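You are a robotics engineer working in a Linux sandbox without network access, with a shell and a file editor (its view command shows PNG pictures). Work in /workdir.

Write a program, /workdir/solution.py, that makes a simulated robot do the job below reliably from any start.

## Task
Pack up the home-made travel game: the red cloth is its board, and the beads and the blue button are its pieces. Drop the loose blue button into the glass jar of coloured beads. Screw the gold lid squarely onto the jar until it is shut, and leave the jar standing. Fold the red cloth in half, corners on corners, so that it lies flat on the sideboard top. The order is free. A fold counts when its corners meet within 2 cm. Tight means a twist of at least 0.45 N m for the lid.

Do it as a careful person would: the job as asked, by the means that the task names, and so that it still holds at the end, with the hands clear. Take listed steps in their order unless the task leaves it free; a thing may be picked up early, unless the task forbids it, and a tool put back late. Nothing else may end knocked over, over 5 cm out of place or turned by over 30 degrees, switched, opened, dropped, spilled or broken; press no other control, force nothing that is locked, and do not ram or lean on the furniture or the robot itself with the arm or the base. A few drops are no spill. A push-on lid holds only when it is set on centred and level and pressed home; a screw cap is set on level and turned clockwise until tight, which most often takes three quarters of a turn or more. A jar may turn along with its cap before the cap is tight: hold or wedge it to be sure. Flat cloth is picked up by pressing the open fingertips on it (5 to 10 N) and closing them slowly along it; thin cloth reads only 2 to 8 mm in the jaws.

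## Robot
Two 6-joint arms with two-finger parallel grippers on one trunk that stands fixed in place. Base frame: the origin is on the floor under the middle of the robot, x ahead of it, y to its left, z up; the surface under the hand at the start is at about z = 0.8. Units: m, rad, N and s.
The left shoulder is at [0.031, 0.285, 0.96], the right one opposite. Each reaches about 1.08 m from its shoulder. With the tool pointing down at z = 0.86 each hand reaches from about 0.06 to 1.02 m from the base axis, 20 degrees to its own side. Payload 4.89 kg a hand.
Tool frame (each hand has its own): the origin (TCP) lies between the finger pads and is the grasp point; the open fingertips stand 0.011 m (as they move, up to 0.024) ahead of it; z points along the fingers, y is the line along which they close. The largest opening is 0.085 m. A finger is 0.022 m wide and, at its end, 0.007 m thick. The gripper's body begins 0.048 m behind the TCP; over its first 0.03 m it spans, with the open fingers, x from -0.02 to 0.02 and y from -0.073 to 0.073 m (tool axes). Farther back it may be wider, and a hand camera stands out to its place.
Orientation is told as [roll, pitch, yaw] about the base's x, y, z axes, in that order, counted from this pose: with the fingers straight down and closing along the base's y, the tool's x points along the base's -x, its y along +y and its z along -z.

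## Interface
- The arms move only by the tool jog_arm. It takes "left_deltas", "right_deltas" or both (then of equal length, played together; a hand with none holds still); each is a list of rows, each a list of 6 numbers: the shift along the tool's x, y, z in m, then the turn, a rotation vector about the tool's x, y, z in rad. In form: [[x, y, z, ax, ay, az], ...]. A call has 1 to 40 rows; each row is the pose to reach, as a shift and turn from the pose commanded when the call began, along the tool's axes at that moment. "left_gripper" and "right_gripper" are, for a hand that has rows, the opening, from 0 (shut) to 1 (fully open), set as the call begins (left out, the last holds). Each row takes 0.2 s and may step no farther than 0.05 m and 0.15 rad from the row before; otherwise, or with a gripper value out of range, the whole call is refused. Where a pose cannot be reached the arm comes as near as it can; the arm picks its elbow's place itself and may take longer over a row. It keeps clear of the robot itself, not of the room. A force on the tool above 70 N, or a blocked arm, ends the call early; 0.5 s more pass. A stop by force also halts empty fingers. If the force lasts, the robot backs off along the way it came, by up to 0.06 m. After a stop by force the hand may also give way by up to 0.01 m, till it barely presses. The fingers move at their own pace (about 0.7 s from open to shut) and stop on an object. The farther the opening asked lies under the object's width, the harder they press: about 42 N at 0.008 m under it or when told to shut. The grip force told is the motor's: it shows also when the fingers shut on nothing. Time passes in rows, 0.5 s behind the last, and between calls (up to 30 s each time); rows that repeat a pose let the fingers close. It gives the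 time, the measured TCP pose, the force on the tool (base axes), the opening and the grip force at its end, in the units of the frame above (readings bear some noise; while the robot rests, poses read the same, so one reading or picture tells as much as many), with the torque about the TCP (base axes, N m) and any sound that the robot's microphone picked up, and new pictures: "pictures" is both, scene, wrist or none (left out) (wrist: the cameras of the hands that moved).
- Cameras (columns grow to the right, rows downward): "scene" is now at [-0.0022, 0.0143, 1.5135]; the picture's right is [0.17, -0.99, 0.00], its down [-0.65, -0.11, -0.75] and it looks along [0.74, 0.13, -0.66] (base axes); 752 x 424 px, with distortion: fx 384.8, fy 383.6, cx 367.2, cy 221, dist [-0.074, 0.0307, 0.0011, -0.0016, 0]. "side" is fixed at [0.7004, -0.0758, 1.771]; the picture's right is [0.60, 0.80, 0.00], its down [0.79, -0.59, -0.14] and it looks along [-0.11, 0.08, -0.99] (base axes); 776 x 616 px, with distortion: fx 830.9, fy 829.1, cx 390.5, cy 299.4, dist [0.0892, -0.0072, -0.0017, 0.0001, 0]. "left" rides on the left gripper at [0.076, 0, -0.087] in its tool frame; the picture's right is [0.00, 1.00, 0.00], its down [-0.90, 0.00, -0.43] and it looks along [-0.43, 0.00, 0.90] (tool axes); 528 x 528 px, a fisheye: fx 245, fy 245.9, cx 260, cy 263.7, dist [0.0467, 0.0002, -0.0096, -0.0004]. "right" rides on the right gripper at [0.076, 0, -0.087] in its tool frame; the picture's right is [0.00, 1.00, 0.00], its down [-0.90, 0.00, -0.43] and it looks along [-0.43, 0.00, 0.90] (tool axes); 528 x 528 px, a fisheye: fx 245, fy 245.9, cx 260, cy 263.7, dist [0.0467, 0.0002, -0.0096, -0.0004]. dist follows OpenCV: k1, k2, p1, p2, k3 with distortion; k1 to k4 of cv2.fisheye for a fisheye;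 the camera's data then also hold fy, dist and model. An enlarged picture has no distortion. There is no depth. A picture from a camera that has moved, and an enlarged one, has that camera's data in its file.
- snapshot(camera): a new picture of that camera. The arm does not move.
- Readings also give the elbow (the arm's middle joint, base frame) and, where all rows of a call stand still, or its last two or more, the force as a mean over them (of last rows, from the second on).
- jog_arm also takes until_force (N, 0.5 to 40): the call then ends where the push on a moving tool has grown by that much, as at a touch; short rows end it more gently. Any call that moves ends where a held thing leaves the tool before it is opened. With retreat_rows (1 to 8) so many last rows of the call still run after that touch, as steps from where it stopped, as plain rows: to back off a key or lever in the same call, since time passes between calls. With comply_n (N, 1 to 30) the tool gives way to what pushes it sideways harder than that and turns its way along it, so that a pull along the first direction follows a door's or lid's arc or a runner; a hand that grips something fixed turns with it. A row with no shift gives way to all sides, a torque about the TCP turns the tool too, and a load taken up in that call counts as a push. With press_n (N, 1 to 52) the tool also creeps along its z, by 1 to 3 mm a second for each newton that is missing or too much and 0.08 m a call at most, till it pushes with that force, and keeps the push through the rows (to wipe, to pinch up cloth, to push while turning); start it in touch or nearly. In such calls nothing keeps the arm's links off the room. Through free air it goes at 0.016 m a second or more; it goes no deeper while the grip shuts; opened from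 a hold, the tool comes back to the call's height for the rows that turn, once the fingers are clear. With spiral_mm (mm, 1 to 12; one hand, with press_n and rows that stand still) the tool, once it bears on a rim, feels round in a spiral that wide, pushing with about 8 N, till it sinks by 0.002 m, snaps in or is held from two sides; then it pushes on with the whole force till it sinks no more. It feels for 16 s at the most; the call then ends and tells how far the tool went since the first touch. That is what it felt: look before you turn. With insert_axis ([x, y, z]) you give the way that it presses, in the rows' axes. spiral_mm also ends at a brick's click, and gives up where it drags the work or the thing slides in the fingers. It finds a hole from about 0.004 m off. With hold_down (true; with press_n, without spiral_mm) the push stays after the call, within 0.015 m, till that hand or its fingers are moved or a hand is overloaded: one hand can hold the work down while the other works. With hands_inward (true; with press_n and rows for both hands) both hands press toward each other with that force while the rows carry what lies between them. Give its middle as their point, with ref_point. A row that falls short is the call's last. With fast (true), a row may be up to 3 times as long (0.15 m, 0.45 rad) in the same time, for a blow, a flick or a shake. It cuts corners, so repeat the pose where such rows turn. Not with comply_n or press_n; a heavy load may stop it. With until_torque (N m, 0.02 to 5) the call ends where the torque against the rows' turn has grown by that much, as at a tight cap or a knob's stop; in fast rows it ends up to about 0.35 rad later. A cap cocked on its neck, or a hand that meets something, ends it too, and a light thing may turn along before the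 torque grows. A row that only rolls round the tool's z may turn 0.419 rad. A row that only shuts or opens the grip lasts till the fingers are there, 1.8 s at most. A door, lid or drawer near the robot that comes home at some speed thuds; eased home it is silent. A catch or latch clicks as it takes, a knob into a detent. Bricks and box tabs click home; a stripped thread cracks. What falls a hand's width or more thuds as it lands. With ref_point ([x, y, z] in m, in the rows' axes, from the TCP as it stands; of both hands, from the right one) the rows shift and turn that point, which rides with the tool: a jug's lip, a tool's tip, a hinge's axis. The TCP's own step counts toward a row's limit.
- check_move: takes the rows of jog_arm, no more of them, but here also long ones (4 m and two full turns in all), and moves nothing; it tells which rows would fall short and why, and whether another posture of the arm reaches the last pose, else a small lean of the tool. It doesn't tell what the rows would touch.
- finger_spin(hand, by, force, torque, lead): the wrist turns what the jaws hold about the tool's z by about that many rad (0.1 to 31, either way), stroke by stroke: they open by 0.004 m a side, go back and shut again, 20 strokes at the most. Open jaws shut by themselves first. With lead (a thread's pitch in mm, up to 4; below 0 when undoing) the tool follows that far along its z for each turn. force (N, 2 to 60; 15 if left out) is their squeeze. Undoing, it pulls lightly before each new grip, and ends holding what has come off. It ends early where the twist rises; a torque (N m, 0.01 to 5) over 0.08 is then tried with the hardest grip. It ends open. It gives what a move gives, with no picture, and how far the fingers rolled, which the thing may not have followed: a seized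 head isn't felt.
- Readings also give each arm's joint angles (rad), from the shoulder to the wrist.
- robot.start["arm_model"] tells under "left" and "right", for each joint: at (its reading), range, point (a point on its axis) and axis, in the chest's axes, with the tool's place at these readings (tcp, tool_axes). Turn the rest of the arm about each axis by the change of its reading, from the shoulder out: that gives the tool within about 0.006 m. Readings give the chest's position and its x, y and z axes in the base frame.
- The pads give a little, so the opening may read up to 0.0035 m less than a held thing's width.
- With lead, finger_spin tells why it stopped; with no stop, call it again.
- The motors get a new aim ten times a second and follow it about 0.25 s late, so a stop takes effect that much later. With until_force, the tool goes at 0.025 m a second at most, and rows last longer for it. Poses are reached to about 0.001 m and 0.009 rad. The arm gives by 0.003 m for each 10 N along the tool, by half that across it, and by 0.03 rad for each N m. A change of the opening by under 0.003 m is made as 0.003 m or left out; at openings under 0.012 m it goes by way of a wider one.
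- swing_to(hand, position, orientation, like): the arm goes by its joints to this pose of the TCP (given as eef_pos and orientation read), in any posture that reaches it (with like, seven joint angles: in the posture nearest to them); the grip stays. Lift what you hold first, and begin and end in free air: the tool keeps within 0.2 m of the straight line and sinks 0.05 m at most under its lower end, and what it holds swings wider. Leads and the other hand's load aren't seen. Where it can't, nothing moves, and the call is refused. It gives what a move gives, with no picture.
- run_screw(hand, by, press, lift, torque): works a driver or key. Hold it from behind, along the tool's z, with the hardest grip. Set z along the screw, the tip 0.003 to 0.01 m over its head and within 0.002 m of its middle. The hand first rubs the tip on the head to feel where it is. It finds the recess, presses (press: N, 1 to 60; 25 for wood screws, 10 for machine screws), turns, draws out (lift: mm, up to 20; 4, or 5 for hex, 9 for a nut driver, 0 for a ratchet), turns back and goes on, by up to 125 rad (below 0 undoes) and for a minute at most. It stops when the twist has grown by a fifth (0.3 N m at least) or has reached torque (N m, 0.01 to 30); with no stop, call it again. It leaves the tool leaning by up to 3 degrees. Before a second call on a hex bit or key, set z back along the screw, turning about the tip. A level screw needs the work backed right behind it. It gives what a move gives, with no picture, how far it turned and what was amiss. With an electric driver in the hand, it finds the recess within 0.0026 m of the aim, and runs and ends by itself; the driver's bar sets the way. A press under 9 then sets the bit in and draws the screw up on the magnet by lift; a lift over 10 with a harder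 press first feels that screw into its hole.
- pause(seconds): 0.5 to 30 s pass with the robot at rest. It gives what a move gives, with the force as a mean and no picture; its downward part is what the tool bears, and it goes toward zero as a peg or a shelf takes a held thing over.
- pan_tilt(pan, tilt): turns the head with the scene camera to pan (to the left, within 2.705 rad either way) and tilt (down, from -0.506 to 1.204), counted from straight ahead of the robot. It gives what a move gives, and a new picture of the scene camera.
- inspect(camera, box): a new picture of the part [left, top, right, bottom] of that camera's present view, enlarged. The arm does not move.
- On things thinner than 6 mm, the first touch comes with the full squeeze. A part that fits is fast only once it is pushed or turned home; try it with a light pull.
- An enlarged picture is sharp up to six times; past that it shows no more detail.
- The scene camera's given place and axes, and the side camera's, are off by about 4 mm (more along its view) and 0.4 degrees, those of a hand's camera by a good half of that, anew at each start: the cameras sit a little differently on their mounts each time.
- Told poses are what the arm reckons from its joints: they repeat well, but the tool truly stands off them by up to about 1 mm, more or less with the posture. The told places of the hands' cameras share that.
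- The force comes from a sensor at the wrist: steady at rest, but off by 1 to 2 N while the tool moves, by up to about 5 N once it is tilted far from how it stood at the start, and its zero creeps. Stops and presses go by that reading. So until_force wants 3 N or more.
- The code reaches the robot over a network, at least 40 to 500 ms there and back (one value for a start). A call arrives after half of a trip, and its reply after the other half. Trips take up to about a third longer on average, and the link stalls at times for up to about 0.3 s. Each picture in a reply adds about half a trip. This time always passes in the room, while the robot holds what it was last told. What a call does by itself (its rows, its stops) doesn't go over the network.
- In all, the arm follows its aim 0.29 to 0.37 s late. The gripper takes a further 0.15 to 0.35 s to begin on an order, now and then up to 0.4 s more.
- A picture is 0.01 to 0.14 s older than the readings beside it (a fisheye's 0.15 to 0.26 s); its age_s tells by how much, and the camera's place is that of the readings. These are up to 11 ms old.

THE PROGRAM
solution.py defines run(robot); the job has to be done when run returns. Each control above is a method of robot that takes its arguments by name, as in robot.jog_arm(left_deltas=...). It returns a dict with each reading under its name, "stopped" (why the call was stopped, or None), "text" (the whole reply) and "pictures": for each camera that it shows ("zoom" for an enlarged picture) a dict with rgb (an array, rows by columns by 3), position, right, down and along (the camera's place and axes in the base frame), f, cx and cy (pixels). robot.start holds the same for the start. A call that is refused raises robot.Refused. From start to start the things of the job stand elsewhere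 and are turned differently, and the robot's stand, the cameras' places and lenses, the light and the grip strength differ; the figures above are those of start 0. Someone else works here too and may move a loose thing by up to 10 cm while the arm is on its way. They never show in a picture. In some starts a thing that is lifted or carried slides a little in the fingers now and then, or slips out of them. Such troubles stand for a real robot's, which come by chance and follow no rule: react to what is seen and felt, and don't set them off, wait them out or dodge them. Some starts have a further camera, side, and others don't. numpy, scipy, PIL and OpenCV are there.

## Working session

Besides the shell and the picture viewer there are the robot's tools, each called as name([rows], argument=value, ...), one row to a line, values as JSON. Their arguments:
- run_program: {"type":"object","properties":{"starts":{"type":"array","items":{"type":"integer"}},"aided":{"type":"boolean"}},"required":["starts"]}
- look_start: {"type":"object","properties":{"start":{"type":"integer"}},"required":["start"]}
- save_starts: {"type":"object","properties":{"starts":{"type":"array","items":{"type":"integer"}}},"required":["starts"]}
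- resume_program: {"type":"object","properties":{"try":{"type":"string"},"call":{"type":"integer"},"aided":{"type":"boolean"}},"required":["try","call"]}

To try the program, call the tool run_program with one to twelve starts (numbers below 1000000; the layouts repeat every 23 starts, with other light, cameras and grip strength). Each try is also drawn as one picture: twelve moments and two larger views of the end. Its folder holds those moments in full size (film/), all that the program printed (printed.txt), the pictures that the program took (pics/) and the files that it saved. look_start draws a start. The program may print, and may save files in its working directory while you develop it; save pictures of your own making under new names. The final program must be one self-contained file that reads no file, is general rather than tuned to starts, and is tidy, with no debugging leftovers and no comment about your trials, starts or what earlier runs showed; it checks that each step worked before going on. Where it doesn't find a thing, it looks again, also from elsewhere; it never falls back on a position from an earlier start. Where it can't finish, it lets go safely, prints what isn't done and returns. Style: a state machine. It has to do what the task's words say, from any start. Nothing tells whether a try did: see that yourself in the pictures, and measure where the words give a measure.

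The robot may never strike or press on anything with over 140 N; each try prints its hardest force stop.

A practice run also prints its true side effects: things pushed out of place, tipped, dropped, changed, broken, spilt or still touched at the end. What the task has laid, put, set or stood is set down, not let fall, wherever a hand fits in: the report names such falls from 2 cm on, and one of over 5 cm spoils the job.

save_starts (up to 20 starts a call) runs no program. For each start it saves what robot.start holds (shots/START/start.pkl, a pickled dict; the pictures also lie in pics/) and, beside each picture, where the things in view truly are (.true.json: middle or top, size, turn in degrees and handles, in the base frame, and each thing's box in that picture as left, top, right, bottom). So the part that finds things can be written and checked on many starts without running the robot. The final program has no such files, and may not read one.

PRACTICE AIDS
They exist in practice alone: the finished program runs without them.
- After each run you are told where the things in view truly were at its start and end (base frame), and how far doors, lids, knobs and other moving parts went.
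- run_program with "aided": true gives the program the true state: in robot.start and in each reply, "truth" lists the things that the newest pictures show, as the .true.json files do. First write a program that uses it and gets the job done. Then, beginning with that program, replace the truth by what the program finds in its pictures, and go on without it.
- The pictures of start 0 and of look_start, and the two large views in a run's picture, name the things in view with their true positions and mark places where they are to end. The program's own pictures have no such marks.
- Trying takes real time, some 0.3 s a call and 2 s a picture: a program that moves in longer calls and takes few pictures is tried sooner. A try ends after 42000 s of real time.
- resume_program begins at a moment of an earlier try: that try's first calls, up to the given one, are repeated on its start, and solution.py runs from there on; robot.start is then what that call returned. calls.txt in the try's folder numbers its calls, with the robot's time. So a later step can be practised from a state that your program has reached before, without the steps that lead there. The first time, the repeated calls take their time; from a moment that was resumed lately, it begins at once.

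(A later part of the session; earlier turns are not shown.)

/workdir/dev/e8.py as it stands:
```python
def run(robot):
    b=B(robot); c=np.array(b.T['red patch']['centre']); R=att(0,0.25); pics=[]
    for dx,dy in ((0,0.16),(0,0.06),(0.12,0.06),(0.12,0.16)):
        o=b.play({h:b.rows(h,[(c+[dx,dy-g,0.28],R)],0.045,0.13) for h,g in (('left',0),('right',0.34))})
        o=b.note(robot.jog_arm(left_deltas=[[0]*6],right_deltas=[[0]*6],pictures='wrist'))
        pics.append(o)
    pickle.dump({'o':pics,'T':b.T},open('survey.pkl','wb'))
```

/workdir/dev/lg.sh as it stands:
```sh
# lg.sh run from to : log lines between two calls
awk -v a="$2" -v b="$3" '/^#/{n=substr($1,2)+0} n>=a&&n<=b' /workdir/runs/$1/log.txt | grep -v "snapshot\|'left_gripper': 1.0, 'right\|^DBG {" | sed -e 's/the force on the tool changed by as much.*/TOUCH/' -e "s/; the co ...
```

run_program(starts=[3,5,9,8,12,13], aided=true)

```text
start 3: the program ran to its end; ended at 438 s after 225 calls; force stops 0; side effects: none; picture: runs/015_start3/film.png
truly, at the start (base frame, m): button middle [0.875, -0.053, 0.802], turned 31.0 degrees; bead jar middle [0.789, -0.01, 0.854], turned -28.0 degrees; red patch middle [0.62, 0.03, 0.8], its own corners [[0.489, -0.046, 0.8], [0.739, -0.064, 0.8], [0.751, 0.106, 0.8], [0.501, 0.123, 0.8]], 100% lying open; sideboard top top [0.67, 0.2, 0.8], turned -90.0 degrees; press platen middle [0.637, 0.62, 1.048], turned to 55.0 degrees (shut 0.0, open 55.0); press dial middle [0.461, 0.34, 0.85], turned to 0.0 degrees (shut 0.0, open 270.0); press power key middle [0.468, 0.405, 0.832], slid to -0.0 (shut 0.0, open 0.002); heart pattern middle [0.535, -0.33, 0.8], its own corners [[0.425, -0.185, 0.8], [0.435, -0.482, 0.8], [0.645, -0.475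, 0.8], [0.635, -0.178, 0.8]], 100% lying open; heat press middle [0.623, 0.535, 0.867], turned -90.0 degrees
truly, at the end (base frame, m): button middle [0.875, -0.053, 0.802], turned 31.0 degrees; bead jar middle [0.79, -0.01, 0.854], turned -22.0 degrees; red patch middle [0.557, 0.035, 0.803], its own corners [[0.501, -0.046, 0.8], [0.517, -0.043, 0.811], [0.527, 0.12, 0.81], [0.514, 0.124, 0.8]], 46% lying open; sideboard top top [0.67, 0.2, 0.8], turned -90.0 degrees; press dial middle [0.461, 0.34, 0.85], turned to 0.0 degrees (shut 0.0, open 270.0); press power key middle [0.468, 0.405, 0.832], slid to -0.0 (shut 0.0, open 0.002); heart pattern middle [0.535, -0.33, 0.8], its own corners [[0.425, -0.185, 0.8], [0.435, -0.482, 0.8], [0.645, -0.475, 0.8], [0.635, -0.178, 0.8]], 100% lying open; heat press middle [0.623, 0.535, 0.867], turned -90.0 degrees
truly, parts that move: press platen turns from 0 (shut) to 55 (open) degrees: 55 at the start, 55 to 55 on the way, 55 at the end; press dial turns from 0 (shut) to 270 (open) degrees: 0 at the start, 0 to 0 on the way, 0 at the end; press power key slides from 0 (shut) to 2 (open) mm: -0 at the start, -0 to -0 on the way, -0 at the end; small buttons drawer slides from 0 (shut) to 90 (open) mm: 0 at the start, 0 to 0 on the way, 0 at the end; small stones drawer slides from 0 (shut) to 90 (open) mm: 0 at the start, 0 to 0 on the way, 0 at the end; small thread drawer slides from 0 (shut) to 90 (open) mm: 0 at the start, 0 to 0 on the way, 0 at the end; small spares drawer slides from 0 (shut) to 90 (open) mm: 0 at the start, 0 to 0 on the way, 0 at the end; top sideboard drawer slides from 0 (shut) to 408 (open) mm: 0 at the start, 0 to 0 on the way, 0 at the end
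    the button is not to be seen where it was
    the button is not to be seen where it was
    the button is not to be seen where it was
    the button is not to be seen where it was
    the button is not to be seen where it was
    the button is not to be seen where it was
    0.68 N m after 0.70 turns
    a move was stopped: stopped in row 9 (right hand): the held thing left the tool; the commanded pose is now the measured one
NOT done: the button is in the jar

start 5: the program ran to its end; ended at 329 s after 164 calls; force stops 0; side effects: none; picture: runs/015_start5/film.png
truly, at the start (base frame, m): button middle [0.83, -0.186, 0.802], turned 92.0 degrees; bead jar middle [1.002, 0.183, 0.854], turned -95.0 degrees; red patch middle [0.72, -0.02, 0.8], its own corners [[0.589, -0.096, 0.8], [0.839, -0.114, 0.8], [0.851, 0.056, 0.8], [0.601, 0.074, 0.8]], 100% lying open; sideboard top top [0.77, 0.15, 0.8], turned -90.0 degrees; press dial middle [0.561, 0.29, 0.85], turned to 0.0 degrees (shut 0.0, open 270.0); press power key middle [0.568, 0.355, 0.832], slid to -0.0 (shut 0.0, open 0.002); heart pattern middle [0.635, -0.38, 0.8], its own corners [[0.525, -0.235, 0.8], [0.535, -0.532, 0.8], [0.745, -0.525, 0.8], [0.735, -0.228, 0.8]], 100% lying open; press platen middle [0.737, 0.57, 1.048], turned to 55.0 degrees (shut 0.0, open 55.0); heat press middle [0.722, 0.485, 0.867], turned -90.0 degrees
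truly, at the end (base frame, m): button middle [1.017, 0.19, 0.839], turned 85.0 degrees; bead jar middle [0.994, 0.184, 0.854], turned -94.0 degrees; red patch middle [0.629, -0.014, 0.803], its own corners [[0.571, -0.094, 0.8], [0.591, -0.091, 0.809], [0.6, 0.073, 0.805], [0.586, 0.075, 0.8]], 46% lying open; sideboard top top [0.77, 0.15, 0.8], turned -90.0 degrees; press dial middle [0.561, 0.29, 0.85], turned to 0.0 degrees (shut 0.0, open 270.0); press power key middle [0.568, 0.355, 0.832], slid to -0.0 (shut 0.0, open 0.002); heart pattern middle [0.635, -0.38, 0.8], its own corners [[0.525, -0.235, 0.8], [0.535, -0.532, 0.8], [0.745, -0.525, 0.8], [0.735, -0.228, 0.8]], 100% lying open
truly, parts that move: press dial turns from 0 (shut) to 270 (open) degrees: 0 at the start, 0 to 0 on the way, 0 at the end; press power key slides from 0 (shut) to 2 (open) mm: -0 at the start, -0 to -0 on the way, -0 at the end; press platen turns from 0 (shut) to 55 (open) degrees: 55 at the start, 55 to 55 on the way, 55 at the end; small buttons drawer slides from 0 (shut) to 90 (open) mm: 0 at the start, 0 to 0 on the way, 0 at the end; small stones drawer slides from 0 (shut) to 90 (open) mm: 0 at the start, 0 to 0 on the way, 0 at the end; small thread drawer slides from 0 (shut) to 90 (open) mm: 0 at the start, 0 to 0 on the way, 0 at the end; small spares drawer slides from 0 (shut) to 90 (open) mm: 0 at the start, 0 to 0 on the way, 0 at the end; top sideboard drawer slides from 0 (shut) to 408 (open) mm: 0 at the start, 0 to 0 on the way, 0 at the end
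    a move was stopped: stopped in row 15 (right hand): the held thing left the tool; the commanded pose is now the measured one
    0.67 N m after 0.69 turns

start 9: the program ran to its end; ended at 269 s after 129 calls; force stops 0; side effects: none; picture: runs/015_start9/film.png
truly, at the start (base frame, m): button middle [0.771, -0.371, 0.802], turned 89.0 degrees; bead jar middle [0.811, 0.031, 0.854], turned 75.0 degrees; red patch middle [0.671, -0.02, 0.8], its own corners [[0.54, -0.096, 0.8], [0.79, -0.114, 0.8], [0.802, 0.056, 0.8], [0.552, 0.074, 0.8]], 100% lying open; sideboard top top [0.72, 0.15, 0.8], turned -90.0 degrees; press dial middle [0.511, 0.29, 0.85], turned to 0.0 degrees (shut 0.0, open 270.0); press power key middle [0.518, 0.355, 0.832], slid to -0.0 (shut 0.0, open 0.002); press platen middle [0.687, 0.57, 1.048], turned to 55.0 degrees (shut 0.0, open 55.0)
truly, at the end (base frame, m): button middle [0.814, 0.021, 0.835], turned 88.0 degrees; bead jar middle [0.813, 0.03, 0.854], turned 77.0 degrees; red patch middle [0.607, -0.015, 0.802], its own corners [[0.552, -0.096, 0.8], [0.57, -0.095, 0.805], [0.581, 0.072, 0.805], [0.564, 0.074, 0.8]], 46% lying open; sideboard top top [0.72, 0.15, 0.8], turned -90.0 degrees; press dial middle [0.511, 0.29, 0.85], turned to 0.0 degrees (shut 0.0, open 270.0); press power key middle [0.518, 0.355, 0.832], slid to -0.0 (shut 0.0, open 0.002); heart pattern middle [0.585, -0.38, 0.8], its own corners [[0.475, -0.235, 0.8], [0.485, -0.532, 0.8], [0.695, -0.525, 0.8], [0.685, -0.228, 0.8]], 100% lying open; heat press middle [0.672, 0.485, 0.867], turned -90.0 degrees
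truly, parts that move: press dial turns from 0 (shut) to 270 (open) degrees: 0 at the start, 0 to 0 on the way, 0 at the end; press power key slides from 0 (shut) to 2 (open) mm: -0 at the start, -0 to -0 on the way, -0 at the end; press platen turns from 0 (shut) to 55 (open) degrees: 55 at the start, 55 to 55 on the way, 55 at the end; small buttons drawer slides from 0 (shut) to 90 (open) mm: 0 at the start, 0 to 0 on the way, 0 at the end; small stones drawer slides from 0 (shut) to 90 (open) mm: 0 at the start, 0 to 0 on the way, 0 at the end; small thread drawer slides from 0 (shut) to 90 (open) mm: 0 at the start, 0 to 0 on the way, 0 at the end; small spares drawer slides from 0 (shut) to 90 (open) mm: 0 at the start, 0 to 0 on the way, 0 at the end; top sideboard drawer slides from 0 (shut) to 408 (open) mm: 0 at the start, 0 to 0 on the way, 0 at the end
    0.66 N m after 0.70 turns

start 8: the program ran to its end; ended at 454 s after 202 calls; force stops 0; side effects: none; picture: runs/015_start8/film.png
truly, at the start (base frame, m): button middle [0.909, -0.126, 0.802], turned 104.0 degrees; bead jar middle [0.805, -0.06, 0.854], turned 49.0 degrees; red patch middle [0.62, -0.07, 0.8], its own corners [[0.489, -0.146, 0.8], [0.739, -0.164, 0.8], [0.751, 0.006, 0.8], [0.501, 0.023, 0.8]], 100% lying open; sideboard top top [0.67, 0.1, 0.8], turned -90.0 degrees; press dial middle [0.461, 0.24, 0.85], turned to 0.0 degrees (shut 0.0, open 270.0); heart pattern middle [0.535, -0.43, 0.8], its own corners [[0.425, -0.285, 0.8], [0.435, -0.582, 0.8], [0.645, -0.575, 0.8], [0.635, -0.278, 0.8]], 100% lying open; press power key middle [0.468, 0.305, 0.832], slid to -0.0 (shut 0.0, open 0.002); small buttons drawer middle [0.851, -0.409, 0.885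], slid to 0.0 (shut 0.0, open 0.09); thread spool middle [0.82, -0.491, 0.892], turned -90.0 degrees; pot lid middle [0.824, -0.397, 0.83], turned -90.0 degrees; press platen middle [0.637, 0.52, 1.048], turned to 55.0 degrees (shut 0.0, open 55.0); small thread drawer middle [0.851, -0.511, 0.885], slid to 0.0 (shut 0.0, open 0.09); trimmings box middle [0.855, -0.46, 0.864], turned -90.0 degrees; pen pot middle [0.86, -0.23, 0.849], turned -90.0 degrees; heat press middle [0.623, 0.435, 0.867], turned -90.0 degrees; small stones drawer middle [0.851, -0.409, 0.822], slid to 0.0 (shut 0.0, open 0.09)
truly, at the end (base frame, m): button middle [0.808, -0.076, 0.834], turned -6.0 degrees; bead jar middle [0.806, -0.059, 0.854], turned 49.0 degrees; red patch middle [0.558, -0.063, 0.802], its own corners [[0.5, -0.143, 0.8], [0.519, -0.144, 0.802], [0.529, 0.023, 0.807], [0.516, 0.027, 0.8]], 46% lying open; sideboard top top [0.67, 0.1, 0.8], turned -90.0 degrees; press dial middle [0.461, 0.24, 0.85], turned to 0.0 degrees (shut 0.0, open 270.0); press power key middle [0.468, 0.305, 0.832], slid to -0.0 (shut 0.0, open 0.002); heart pattern middle [0.535, -0.43, 0.8], its own corners [[0.425, -0.285, 0.8], [0.435, -0.582, 0.8], [0.645, -0.575, 0.8], [0.635, -0.278, 0.8]], 100% lying open; press platen middle [0.637, 0.52, 1.048], turned to 55.0 degrees (shut 0.0, open 55.0); heat press middle [0.623, 0.435, 0.867], turned -90.0 degrees
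truly, parts that move: press dial turns from 0 (shut) to 270 (open) degrees: 0 at the start, 0 to 0 on the way, 0 at the end; press power key slides from 0 (shut) to 2 (open) mm: -0 at the start, -0 to -0 on the way, -0 at the end; small buttons drawer slides from 0 (shut) to 90 (open) mm: 0 at the start, 0 to 0 on the way, 0 at the end; press platen turns from 0 (shut) to 55 (open) degrees: 55 at the start, 55 to 55 on the way, 55 at the end; small thread drawer slides from 0 (shut) to 90 (open) mm: 0 at the start, 0 to 0 on the way, 0 at the end; small stones drawer slides from 0 (shut) to 90 (open) mm: 0 at the start, 0 to 0 on the way, 0 at the end; small spares drawer slides from 0 (shut) to 90 (open) mm: 0 at the start, 0 to 0 on the way, 0 at the end; top sideboard drawer slides from 0 (shut) to 408 (open) mm: 0 at the start, 0 to 0 on the way, 0 at the end
    the button is not to be seen where it was
    the button is not to be seen where it was
    the left hand fell short of its goal
    the jar has not been found
    0.71 N m after 0.70 turns

start 12: the program ran to its end; ended at 360 s after 151 calls; force stops 0; side effects: none; picture: runs/015_start12/film.png
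truly, at the start (base frame, m): button middle [0.772, -0.323, 0.802], turned -45.0 degrees; bead jar middle [0.821, -0.085, 0.854], turned 170.0 degrees; red patch middle [0.62, -0.07, 0.8], its own corners [[0.489, -0.146, 0.8], [0.739, -0.164, 0.8], [0.751, 0.006, 0.8], [0.501, 0.024, 0.8]], 100% lying open; sideboard top top [0.67, 0.1, 0.8], turned -90.0 degrees; heart pattern middle [0.535, -0.43, 0.8], its own corners [[0.425, -0.285, 0.8], [0.435, -0.582, 0.8], [0.645, -0.575, 0.8], [0.635, -0.278, 0.8]], 100% lying open; press dial middle [0.461, 0.24, 0.85], turned to 0.0 degrees (shut 0.0, open 270.0); press power key middle [0.468, 0.305, 0.832], slid to -0.0 (shut 0.0, open 0.002)
truly, at the end (base frame, m): button middle [0.834, -0.08, 0.836], turned -44.0 degrees; bead jar middle [0.823, -0.084, 0.854], turned 173.0 degrees; red patch middle [0.554, -0.064, 0.802], its own corners [[0.497, -0.144, 0.8], [0.516, -0.145, 0.804], [0.531, 0.021, 0.804], [0.512, 0.025, 0.8]], 46% lying open; sideboard top top [0.67, 0.1, 0.8], turned -90.0 degrees; press dial middle [0.461, 0.24, 0.85], turned to 0.0 degrees (shut 0.0, open 270.0); press power key middle [0.468, 0.305, 0.832], slid to -0.0 (shut 0.0, open 0.002); heart pattern middle [0.535, -0.43, 0.8], its own corners [[0.425, -0.285, 0.8], [0.435, -0.582, 0.8], [0.645, -0.575, 0.8], [0.635, -0.278, 0.8]], 100% lying open; press platen middle [0.637, 0.52, 1.048], turned to 55.0 degrees (shut 0.0, open 55.0); heat press middle [0.622, 0.435, 0.867], turned -90.0 degrees
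truly, parts that move: press dial turns from 0 (shut) to 270 (open) degrees: 0 at the start, 0 to 0 on the way, 0 at the end; press power key slides from 0 (shut) to 2 (open) mm: -0 at the start, -0 to -0 on the way, -0 at the end; small buttons drawer slides from 0 (shut) to 90 (open) mm: 0 at the start, 0 to 0 on the way, 0 at the end; small stones drawer slides from 0 (shut) to 90 (open) mm: 0 at the start, 0 to 0 on the way, 0 at the end; small thread drawer slides from 0 (shut) to 90 (open) mm: 0 at the start, 0 to 0 on the way, 0 at the end; small spares drawer slides from 0 (shut) to 90 (open) mm: 0 at the start, 0 to 0 on the way, 0 at the end; press platen turns from 0 (shut) to 55 (open) degrees: 55 at the start, 55 to 55 on the way, 55 at the end; top sideboard drawer slides from 0 (shut) to 408 (open) mm: 0 at the start, 0 to 0 on the way, 0 at the end
    a move was stopped: stopped in row 25 (right hand): the held thing left the tool; the commanded pose is now the measured one
    0.67 N m after 0.70 turns

start 13: the program ran to its end; ended at 298 s after 143 calls; force stops 0; side effects: none; picture: runs/015_start13/film.png
truly, at the start (base frame, m): button middle [0.747, -0.391, 0.802], turned -134.0 degrees; bead jar middle [0.893, -0.081, 0.854], turned 81.0 degrees; red patch middle [0.67, -0.02, 0.8], its own corners [[0.539, -0.096, 0.8], [0.789, -0.114, 0.8], [0.801, 0.056, 0.8], [0.551, 0.073, 0.8]], 100% lying open; sideboard top top [0.72, 0.15, 0.8], turned -90.0 degrees; heart pattern middle [0.585, -0.38, 0.8], its own corners [[0.475, -0.235, 0.8], [0.485, -0.532, 0.8], [0.695, -0.525, 0.8], [0.685, -0.228, 0.8]], 100% lying open; press dial middle [0.511, 0.29, 0.85], turned to 0.0 degrees (shut 0.0, open 270.0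); press power key middle [0.518, 0.355, 0.832], slid to -0.0 (shut 0.0, open 0.002); thread spool middle [0.87, -0.441, 0.892], turned -90.0 degrees; small buttons drawer middle [0.901, -0.359, 0.885], slid to 0.0 (shut 0.0, open 0.09); press platen middle [0.687, 0.57, 1.048], turned to 55.0 degrees (shut 0.0, open 55.0)
truly, at the end (base frame, m): button middle [0.884, -0.081, 0.834], turned -116.0 degrees; bead jar middle [0.895, -0.081, 0.854], turned 81.0 degrees; red patch middle [0.603, -0.015, 0.802], its own corners [[0.546, -0.096, 0.8], [0.566, -0.096, 0.803], [0.579, 0.072, 0.805], [0.56, 0.074, 0.8]], 46% lying open; sideboard top top [0.72, 0.15, 0.8], turned -90.0 degrees; press dial middle [0.511, 0.29, 0.85], turned to 0.0 degrees (shut 0.0, open 270.0); press power key middle [0.518, 0.355, 0.832], slid to -0.0 (shut 0.0, open 0.002); heart pattern middle [0.585, -0.38, 0.8], its own corners [[0.475, -0.235, 0.8], [0.485, -0.532, 0.8], [0.695, -0.525, 0.8], [0.685, -0.228, 0.8]], 100% lying open; heat press middle [0.673, 0.485, 0.867], turned -90.0 degrees
truly, parts that move: press dial turns from 0 (shut) to 270 (open) degrees: 0 at the start, 0 to 0 on the way, 0 at the end; press power key slides from 0 (shut) to 2 (open) mm: -0 at the start, -0 to -0 on the way, -0 at the end; small buttons drawer slides from 0 (shut) to 90 (open) mm: 0 at the start, 0 to 0 on the way, 0 at the end; press platen turns from 0 (shut) to 55 (open) degrees: 55 at the start, 55 to 55 on the way, 55 at the end; small stones drawer slides from 0 (shut) to 90 (open) mm: 0 at the start, 0 to 0 on the way, 0 at the end; small thread drawer slides from 0 (shut) to 90 (open) mm: 0 at the start, 0 to 0 on the way, 0 at the end; small spares drawer slides from 0 (shut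) to 90 (open) mm: 0 at the start, 0 to 0 on the way, 0 at the end; top sideboard drawer slides from 0 (shut) to 408 (open) mm: 0 at the start, 0 to 0 on the way, 0 at the end
    the jaws read 0.0 mm, which is not the button
    0.66 N m after 0.70 turns
```

```bash
cd /workdir; for s in 9 5; do awk '/pinch_cloth/{p=1} /return_jar/{p=0} p' runs/015_start$s/log.txt > /tmp/x.txt; a=$(grep -m1 -o '^#[0-9]*' /tmp/x.txt | tr -d '#'); sh dev/lg.sh 015_start$s $((a+2)) $((a+18)) c | grep -v ' r n'; done; grep -n -A45 'def fold' dev/e8.py | head -70; ls dev
```

```text
  TRUE   (red patch,[[0.54,-0.096,0.8],[0.79,-0.114,0.8],[0.802,0.056,0.8],[0.552,0.074,0.8]],0.801) 
DBG cloth Cloth(near=left: array([0.5525,0.0715]),right: array([ 0.5415,-0.0955]),far=left: array([0.8005,0.0535]),right: array([ 0.7885,-0.1125]))
#101 218.5 l n3 g: 0.224,g: 0.224 p[0.7877,0.0421,0.8434] o[0.0,-0.049,-1.644] F[-0.2,-0.4,0.6] T0.0 w0.0187 g0.1 
#102 219.5 l n1  p[0.7877,0.0424,0.8308] o[0.002,-0.049,-1.637] F[-0.1,-0.7,1.0] T0.0 w0.0187 g0.1 
#103 221.4 l n5 press_n: 8 p[0.7878,0.0423,0.8252] o[0.002,-0.047,-1.636] F[-0.8,0.2,9.5] T-0.02 w0.0187 g0.3 
#104 222.8 l n1 press_n: 8,g: 0.0,g: 0.0 p[0.7878,0.0421,0.8251] o[0.003,-0.047,-1.636] F[-1.1,-0.3,8.0] T-0.02 w0.0017 g25.4 
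223 s: fold_cloth
#105 224.4 l n4  p[0.7691,0.0442,0.8775] o[-0.003,-0.056,-1.644] F[0.0,-0.6,0.1] T-0.04 w0.0017 g26.0 
#106 227.2 l n10  p[0.5996,0.0568,0.8963] o[-0.004,-0.047,-1.644] F[0.4,-0.7,0.6] T-0.01 w0.0017 g25.5 
  TRUE   (red patch,[[0.554,-0.096,0.8],[0.595,-0.099,0.869],[0.604,0.07,0.867],[0.566,0.073,0.8]],0.88) 
DBG near left: array([0.5668,0.0723]),right: array([ 0.5538,-0.0947])
#109 229.3 l n4  p[0.5722,0.0593,0.8279] o[0.002,-0.052,-1.639] F[-0.3,-0.6,0.7] T0.01 w0.0017 g25.9 
#110 231.1 l n3 g: 0.224,g: 0.224 p[0.5722,0.0593,0.8279] o[0.002,-0.052,-1.639] F[-0.4,-0.5,0.8] T0.02 w0.0187 g0.1 
#111 232.8 l n4  p[0.5718,0.0601,0.8679] o[0.002,-0.052,-1.639] F[-0.1,-0.4,0.4] T-0.03 w0.0187 g0.1 
233 s: check_fold
#112 234.4 l n4  p[0.6169,0.0549,0.9485] o[0.002,-0.052,-1.639] F[-0.6,-0.5,0.3] T-0.03 w0.0187 g0.1 
  TRUE   (red patch,[[0.552,-0.096,0.8],[0.57,-0.095,0.805],[0.581,0.072,0.805],[0.564,0.074,0.8]],0.815) 
DBG folded Cloth(near=left: array([0.5648,0.0723]),right: array([ 0.5528,-0.0947]),far=left: array([0.6718,0.0653]),right: array([ 0.6588,-0.1027])) [np.float64(0.10722872749408165),np.float64(0.10630145812734659)]
234 s: choose
234 s: return_jar
#116 242.9 l n16 g: 1.0 p[0.6179,0.1797,1.0125] o[0.002,-0.197,-0.28] F[-0.5,-1.0,1.3] T-0.01 w0.0852 g0.0 
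  TRUE   (red patch,[[0.564,-0.099,0.8],[0.814,-0.11,0.8],[0.823,0.056,0.8],[0.573,0.071,0.8]],0.807) 
DBG cloth Cloth(near=left: array([0.575 ,0.0695]),right: array([ 0.564 ,-0.0975]),far=left: array([0.822 ,0.0545]),right: array([ 0.81  ,-0.1095]))
#136 275.0 l n3 g: 0.224,g: 0.224 p[0.8095,0.0435,0.8426] o[0.002,-0.052,-1.627] F[0.7,0.2,0.3] T0.04 w0.0194 g0.1 
#137 275.9 l n1  p[0.8093,0.0424,0.8313] o[-0.005,-0.045,-1.627] F[0.0,-0.1,0.5] T0.03 w0.0194 g0.0 
#138 277.6 l n5 press_n: 8 p[0.8097,0.0423,0.8256] o[-0.004,-0.044,-1.626] F[-1.3,0.5,8.6] T0.04 w0.0194 g0.4 
#139 283.3 l n1 press_n: 8,g: 0.0,g: 0.0 p[0.8096,0.042,0.8256] o[0.002,-0.048,-1.627] F[-1.1,0.2,7.4] T0.03 w0.0014 g11.3 
283 s: fold_cloth
#140 284.8 l n4  p[0.7905,0.0452,0.8769] o[-0.007,-0.049,-1.627] F[0.3,0.0,-0.5] T0.01 w0.0014 g11.3 
#141 287.4 l n10  p[0.6228,0.0545,0.8956] o[0.002,-0.049,-1.627] F[0.5,-0.6,0.0] T0.01 w0.0014 g11.4 
  TRUE   (red patch,[[0.573,-0.096,0.8],[0.619,-0.098,0.867],[0.627,0.068,0.869],[0.585,0.074,0.8]],0.878) 
DBG near left: array([0.5878,0.0733]),right: array([ 0.5728,-0.0957])
#144 289.3 l n4  p[0.5927,0.0607,0.8277] o[0.002,-0.049,-1.627] F[0.3,0.1,0.2] T0.02 w0.0014 g11.1 
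#145 291.0 l n3 g: 0.224,g: 0.224 p[0.5931,0.0606,0.8274] o[0.002,-0.049,-1.618] F[0.0,0.0,0.7] T0.03 w0.0187 g0.2 
#146 292.7 l n5  p[0.5931,0.0609,0.8685] o[0.0,-0.049,-1.627] F[0.5,0.0,-0.7] T-0.01 w0.0187 g0.1 
293 s: check_fold
#147 294.1 l n4  p[0.6395,0.0537,0.9471] o[0.0,-0.049,-1.627] F[0.0,-0.1,0.0] T0.01 w0.0187 g0.0 
  TRUE   (red patch,[[0.571,-0.094,0.8],[0.591,-0.091,0.809],[0.6,0.073,0.805],[0.586,0.075,0.8]],0.819) 
DBG folded Cloth(near=left: array([0.5878,0.0743]),right: array([ 0.5718,-0.0927]),far=left: array([0.6948,0.0633]),right: array([ 0.6778,-0.1027])) [np.float64(0.10756393447619894),np.float64(0.1064706532336494)]
294 s: choose
294 s: return_jar
#151 303.3 l n21 g: 1.0 p[0.6554,0.1657,1.0081] o[-0.004,-0.346,0.215] F[0.2,-0.2,0.0] T0.0 w0.0853 g0.0 
build.sh
common.py
e1.py
e2.py
e3.py
e4.py
e5.py
e6.py
e7.py
e8.py
ed.py
ids.py
lg.sh
lib0.py
m.png
m0.png
m1.png
m2.png
mont.py
p1.py
p2.py
p3.py
p4.py
p5.py
pic.py
sol.py
summ.py
summ2.py
t1.py
t2.py
t3.py
views.py
wrap.py
```

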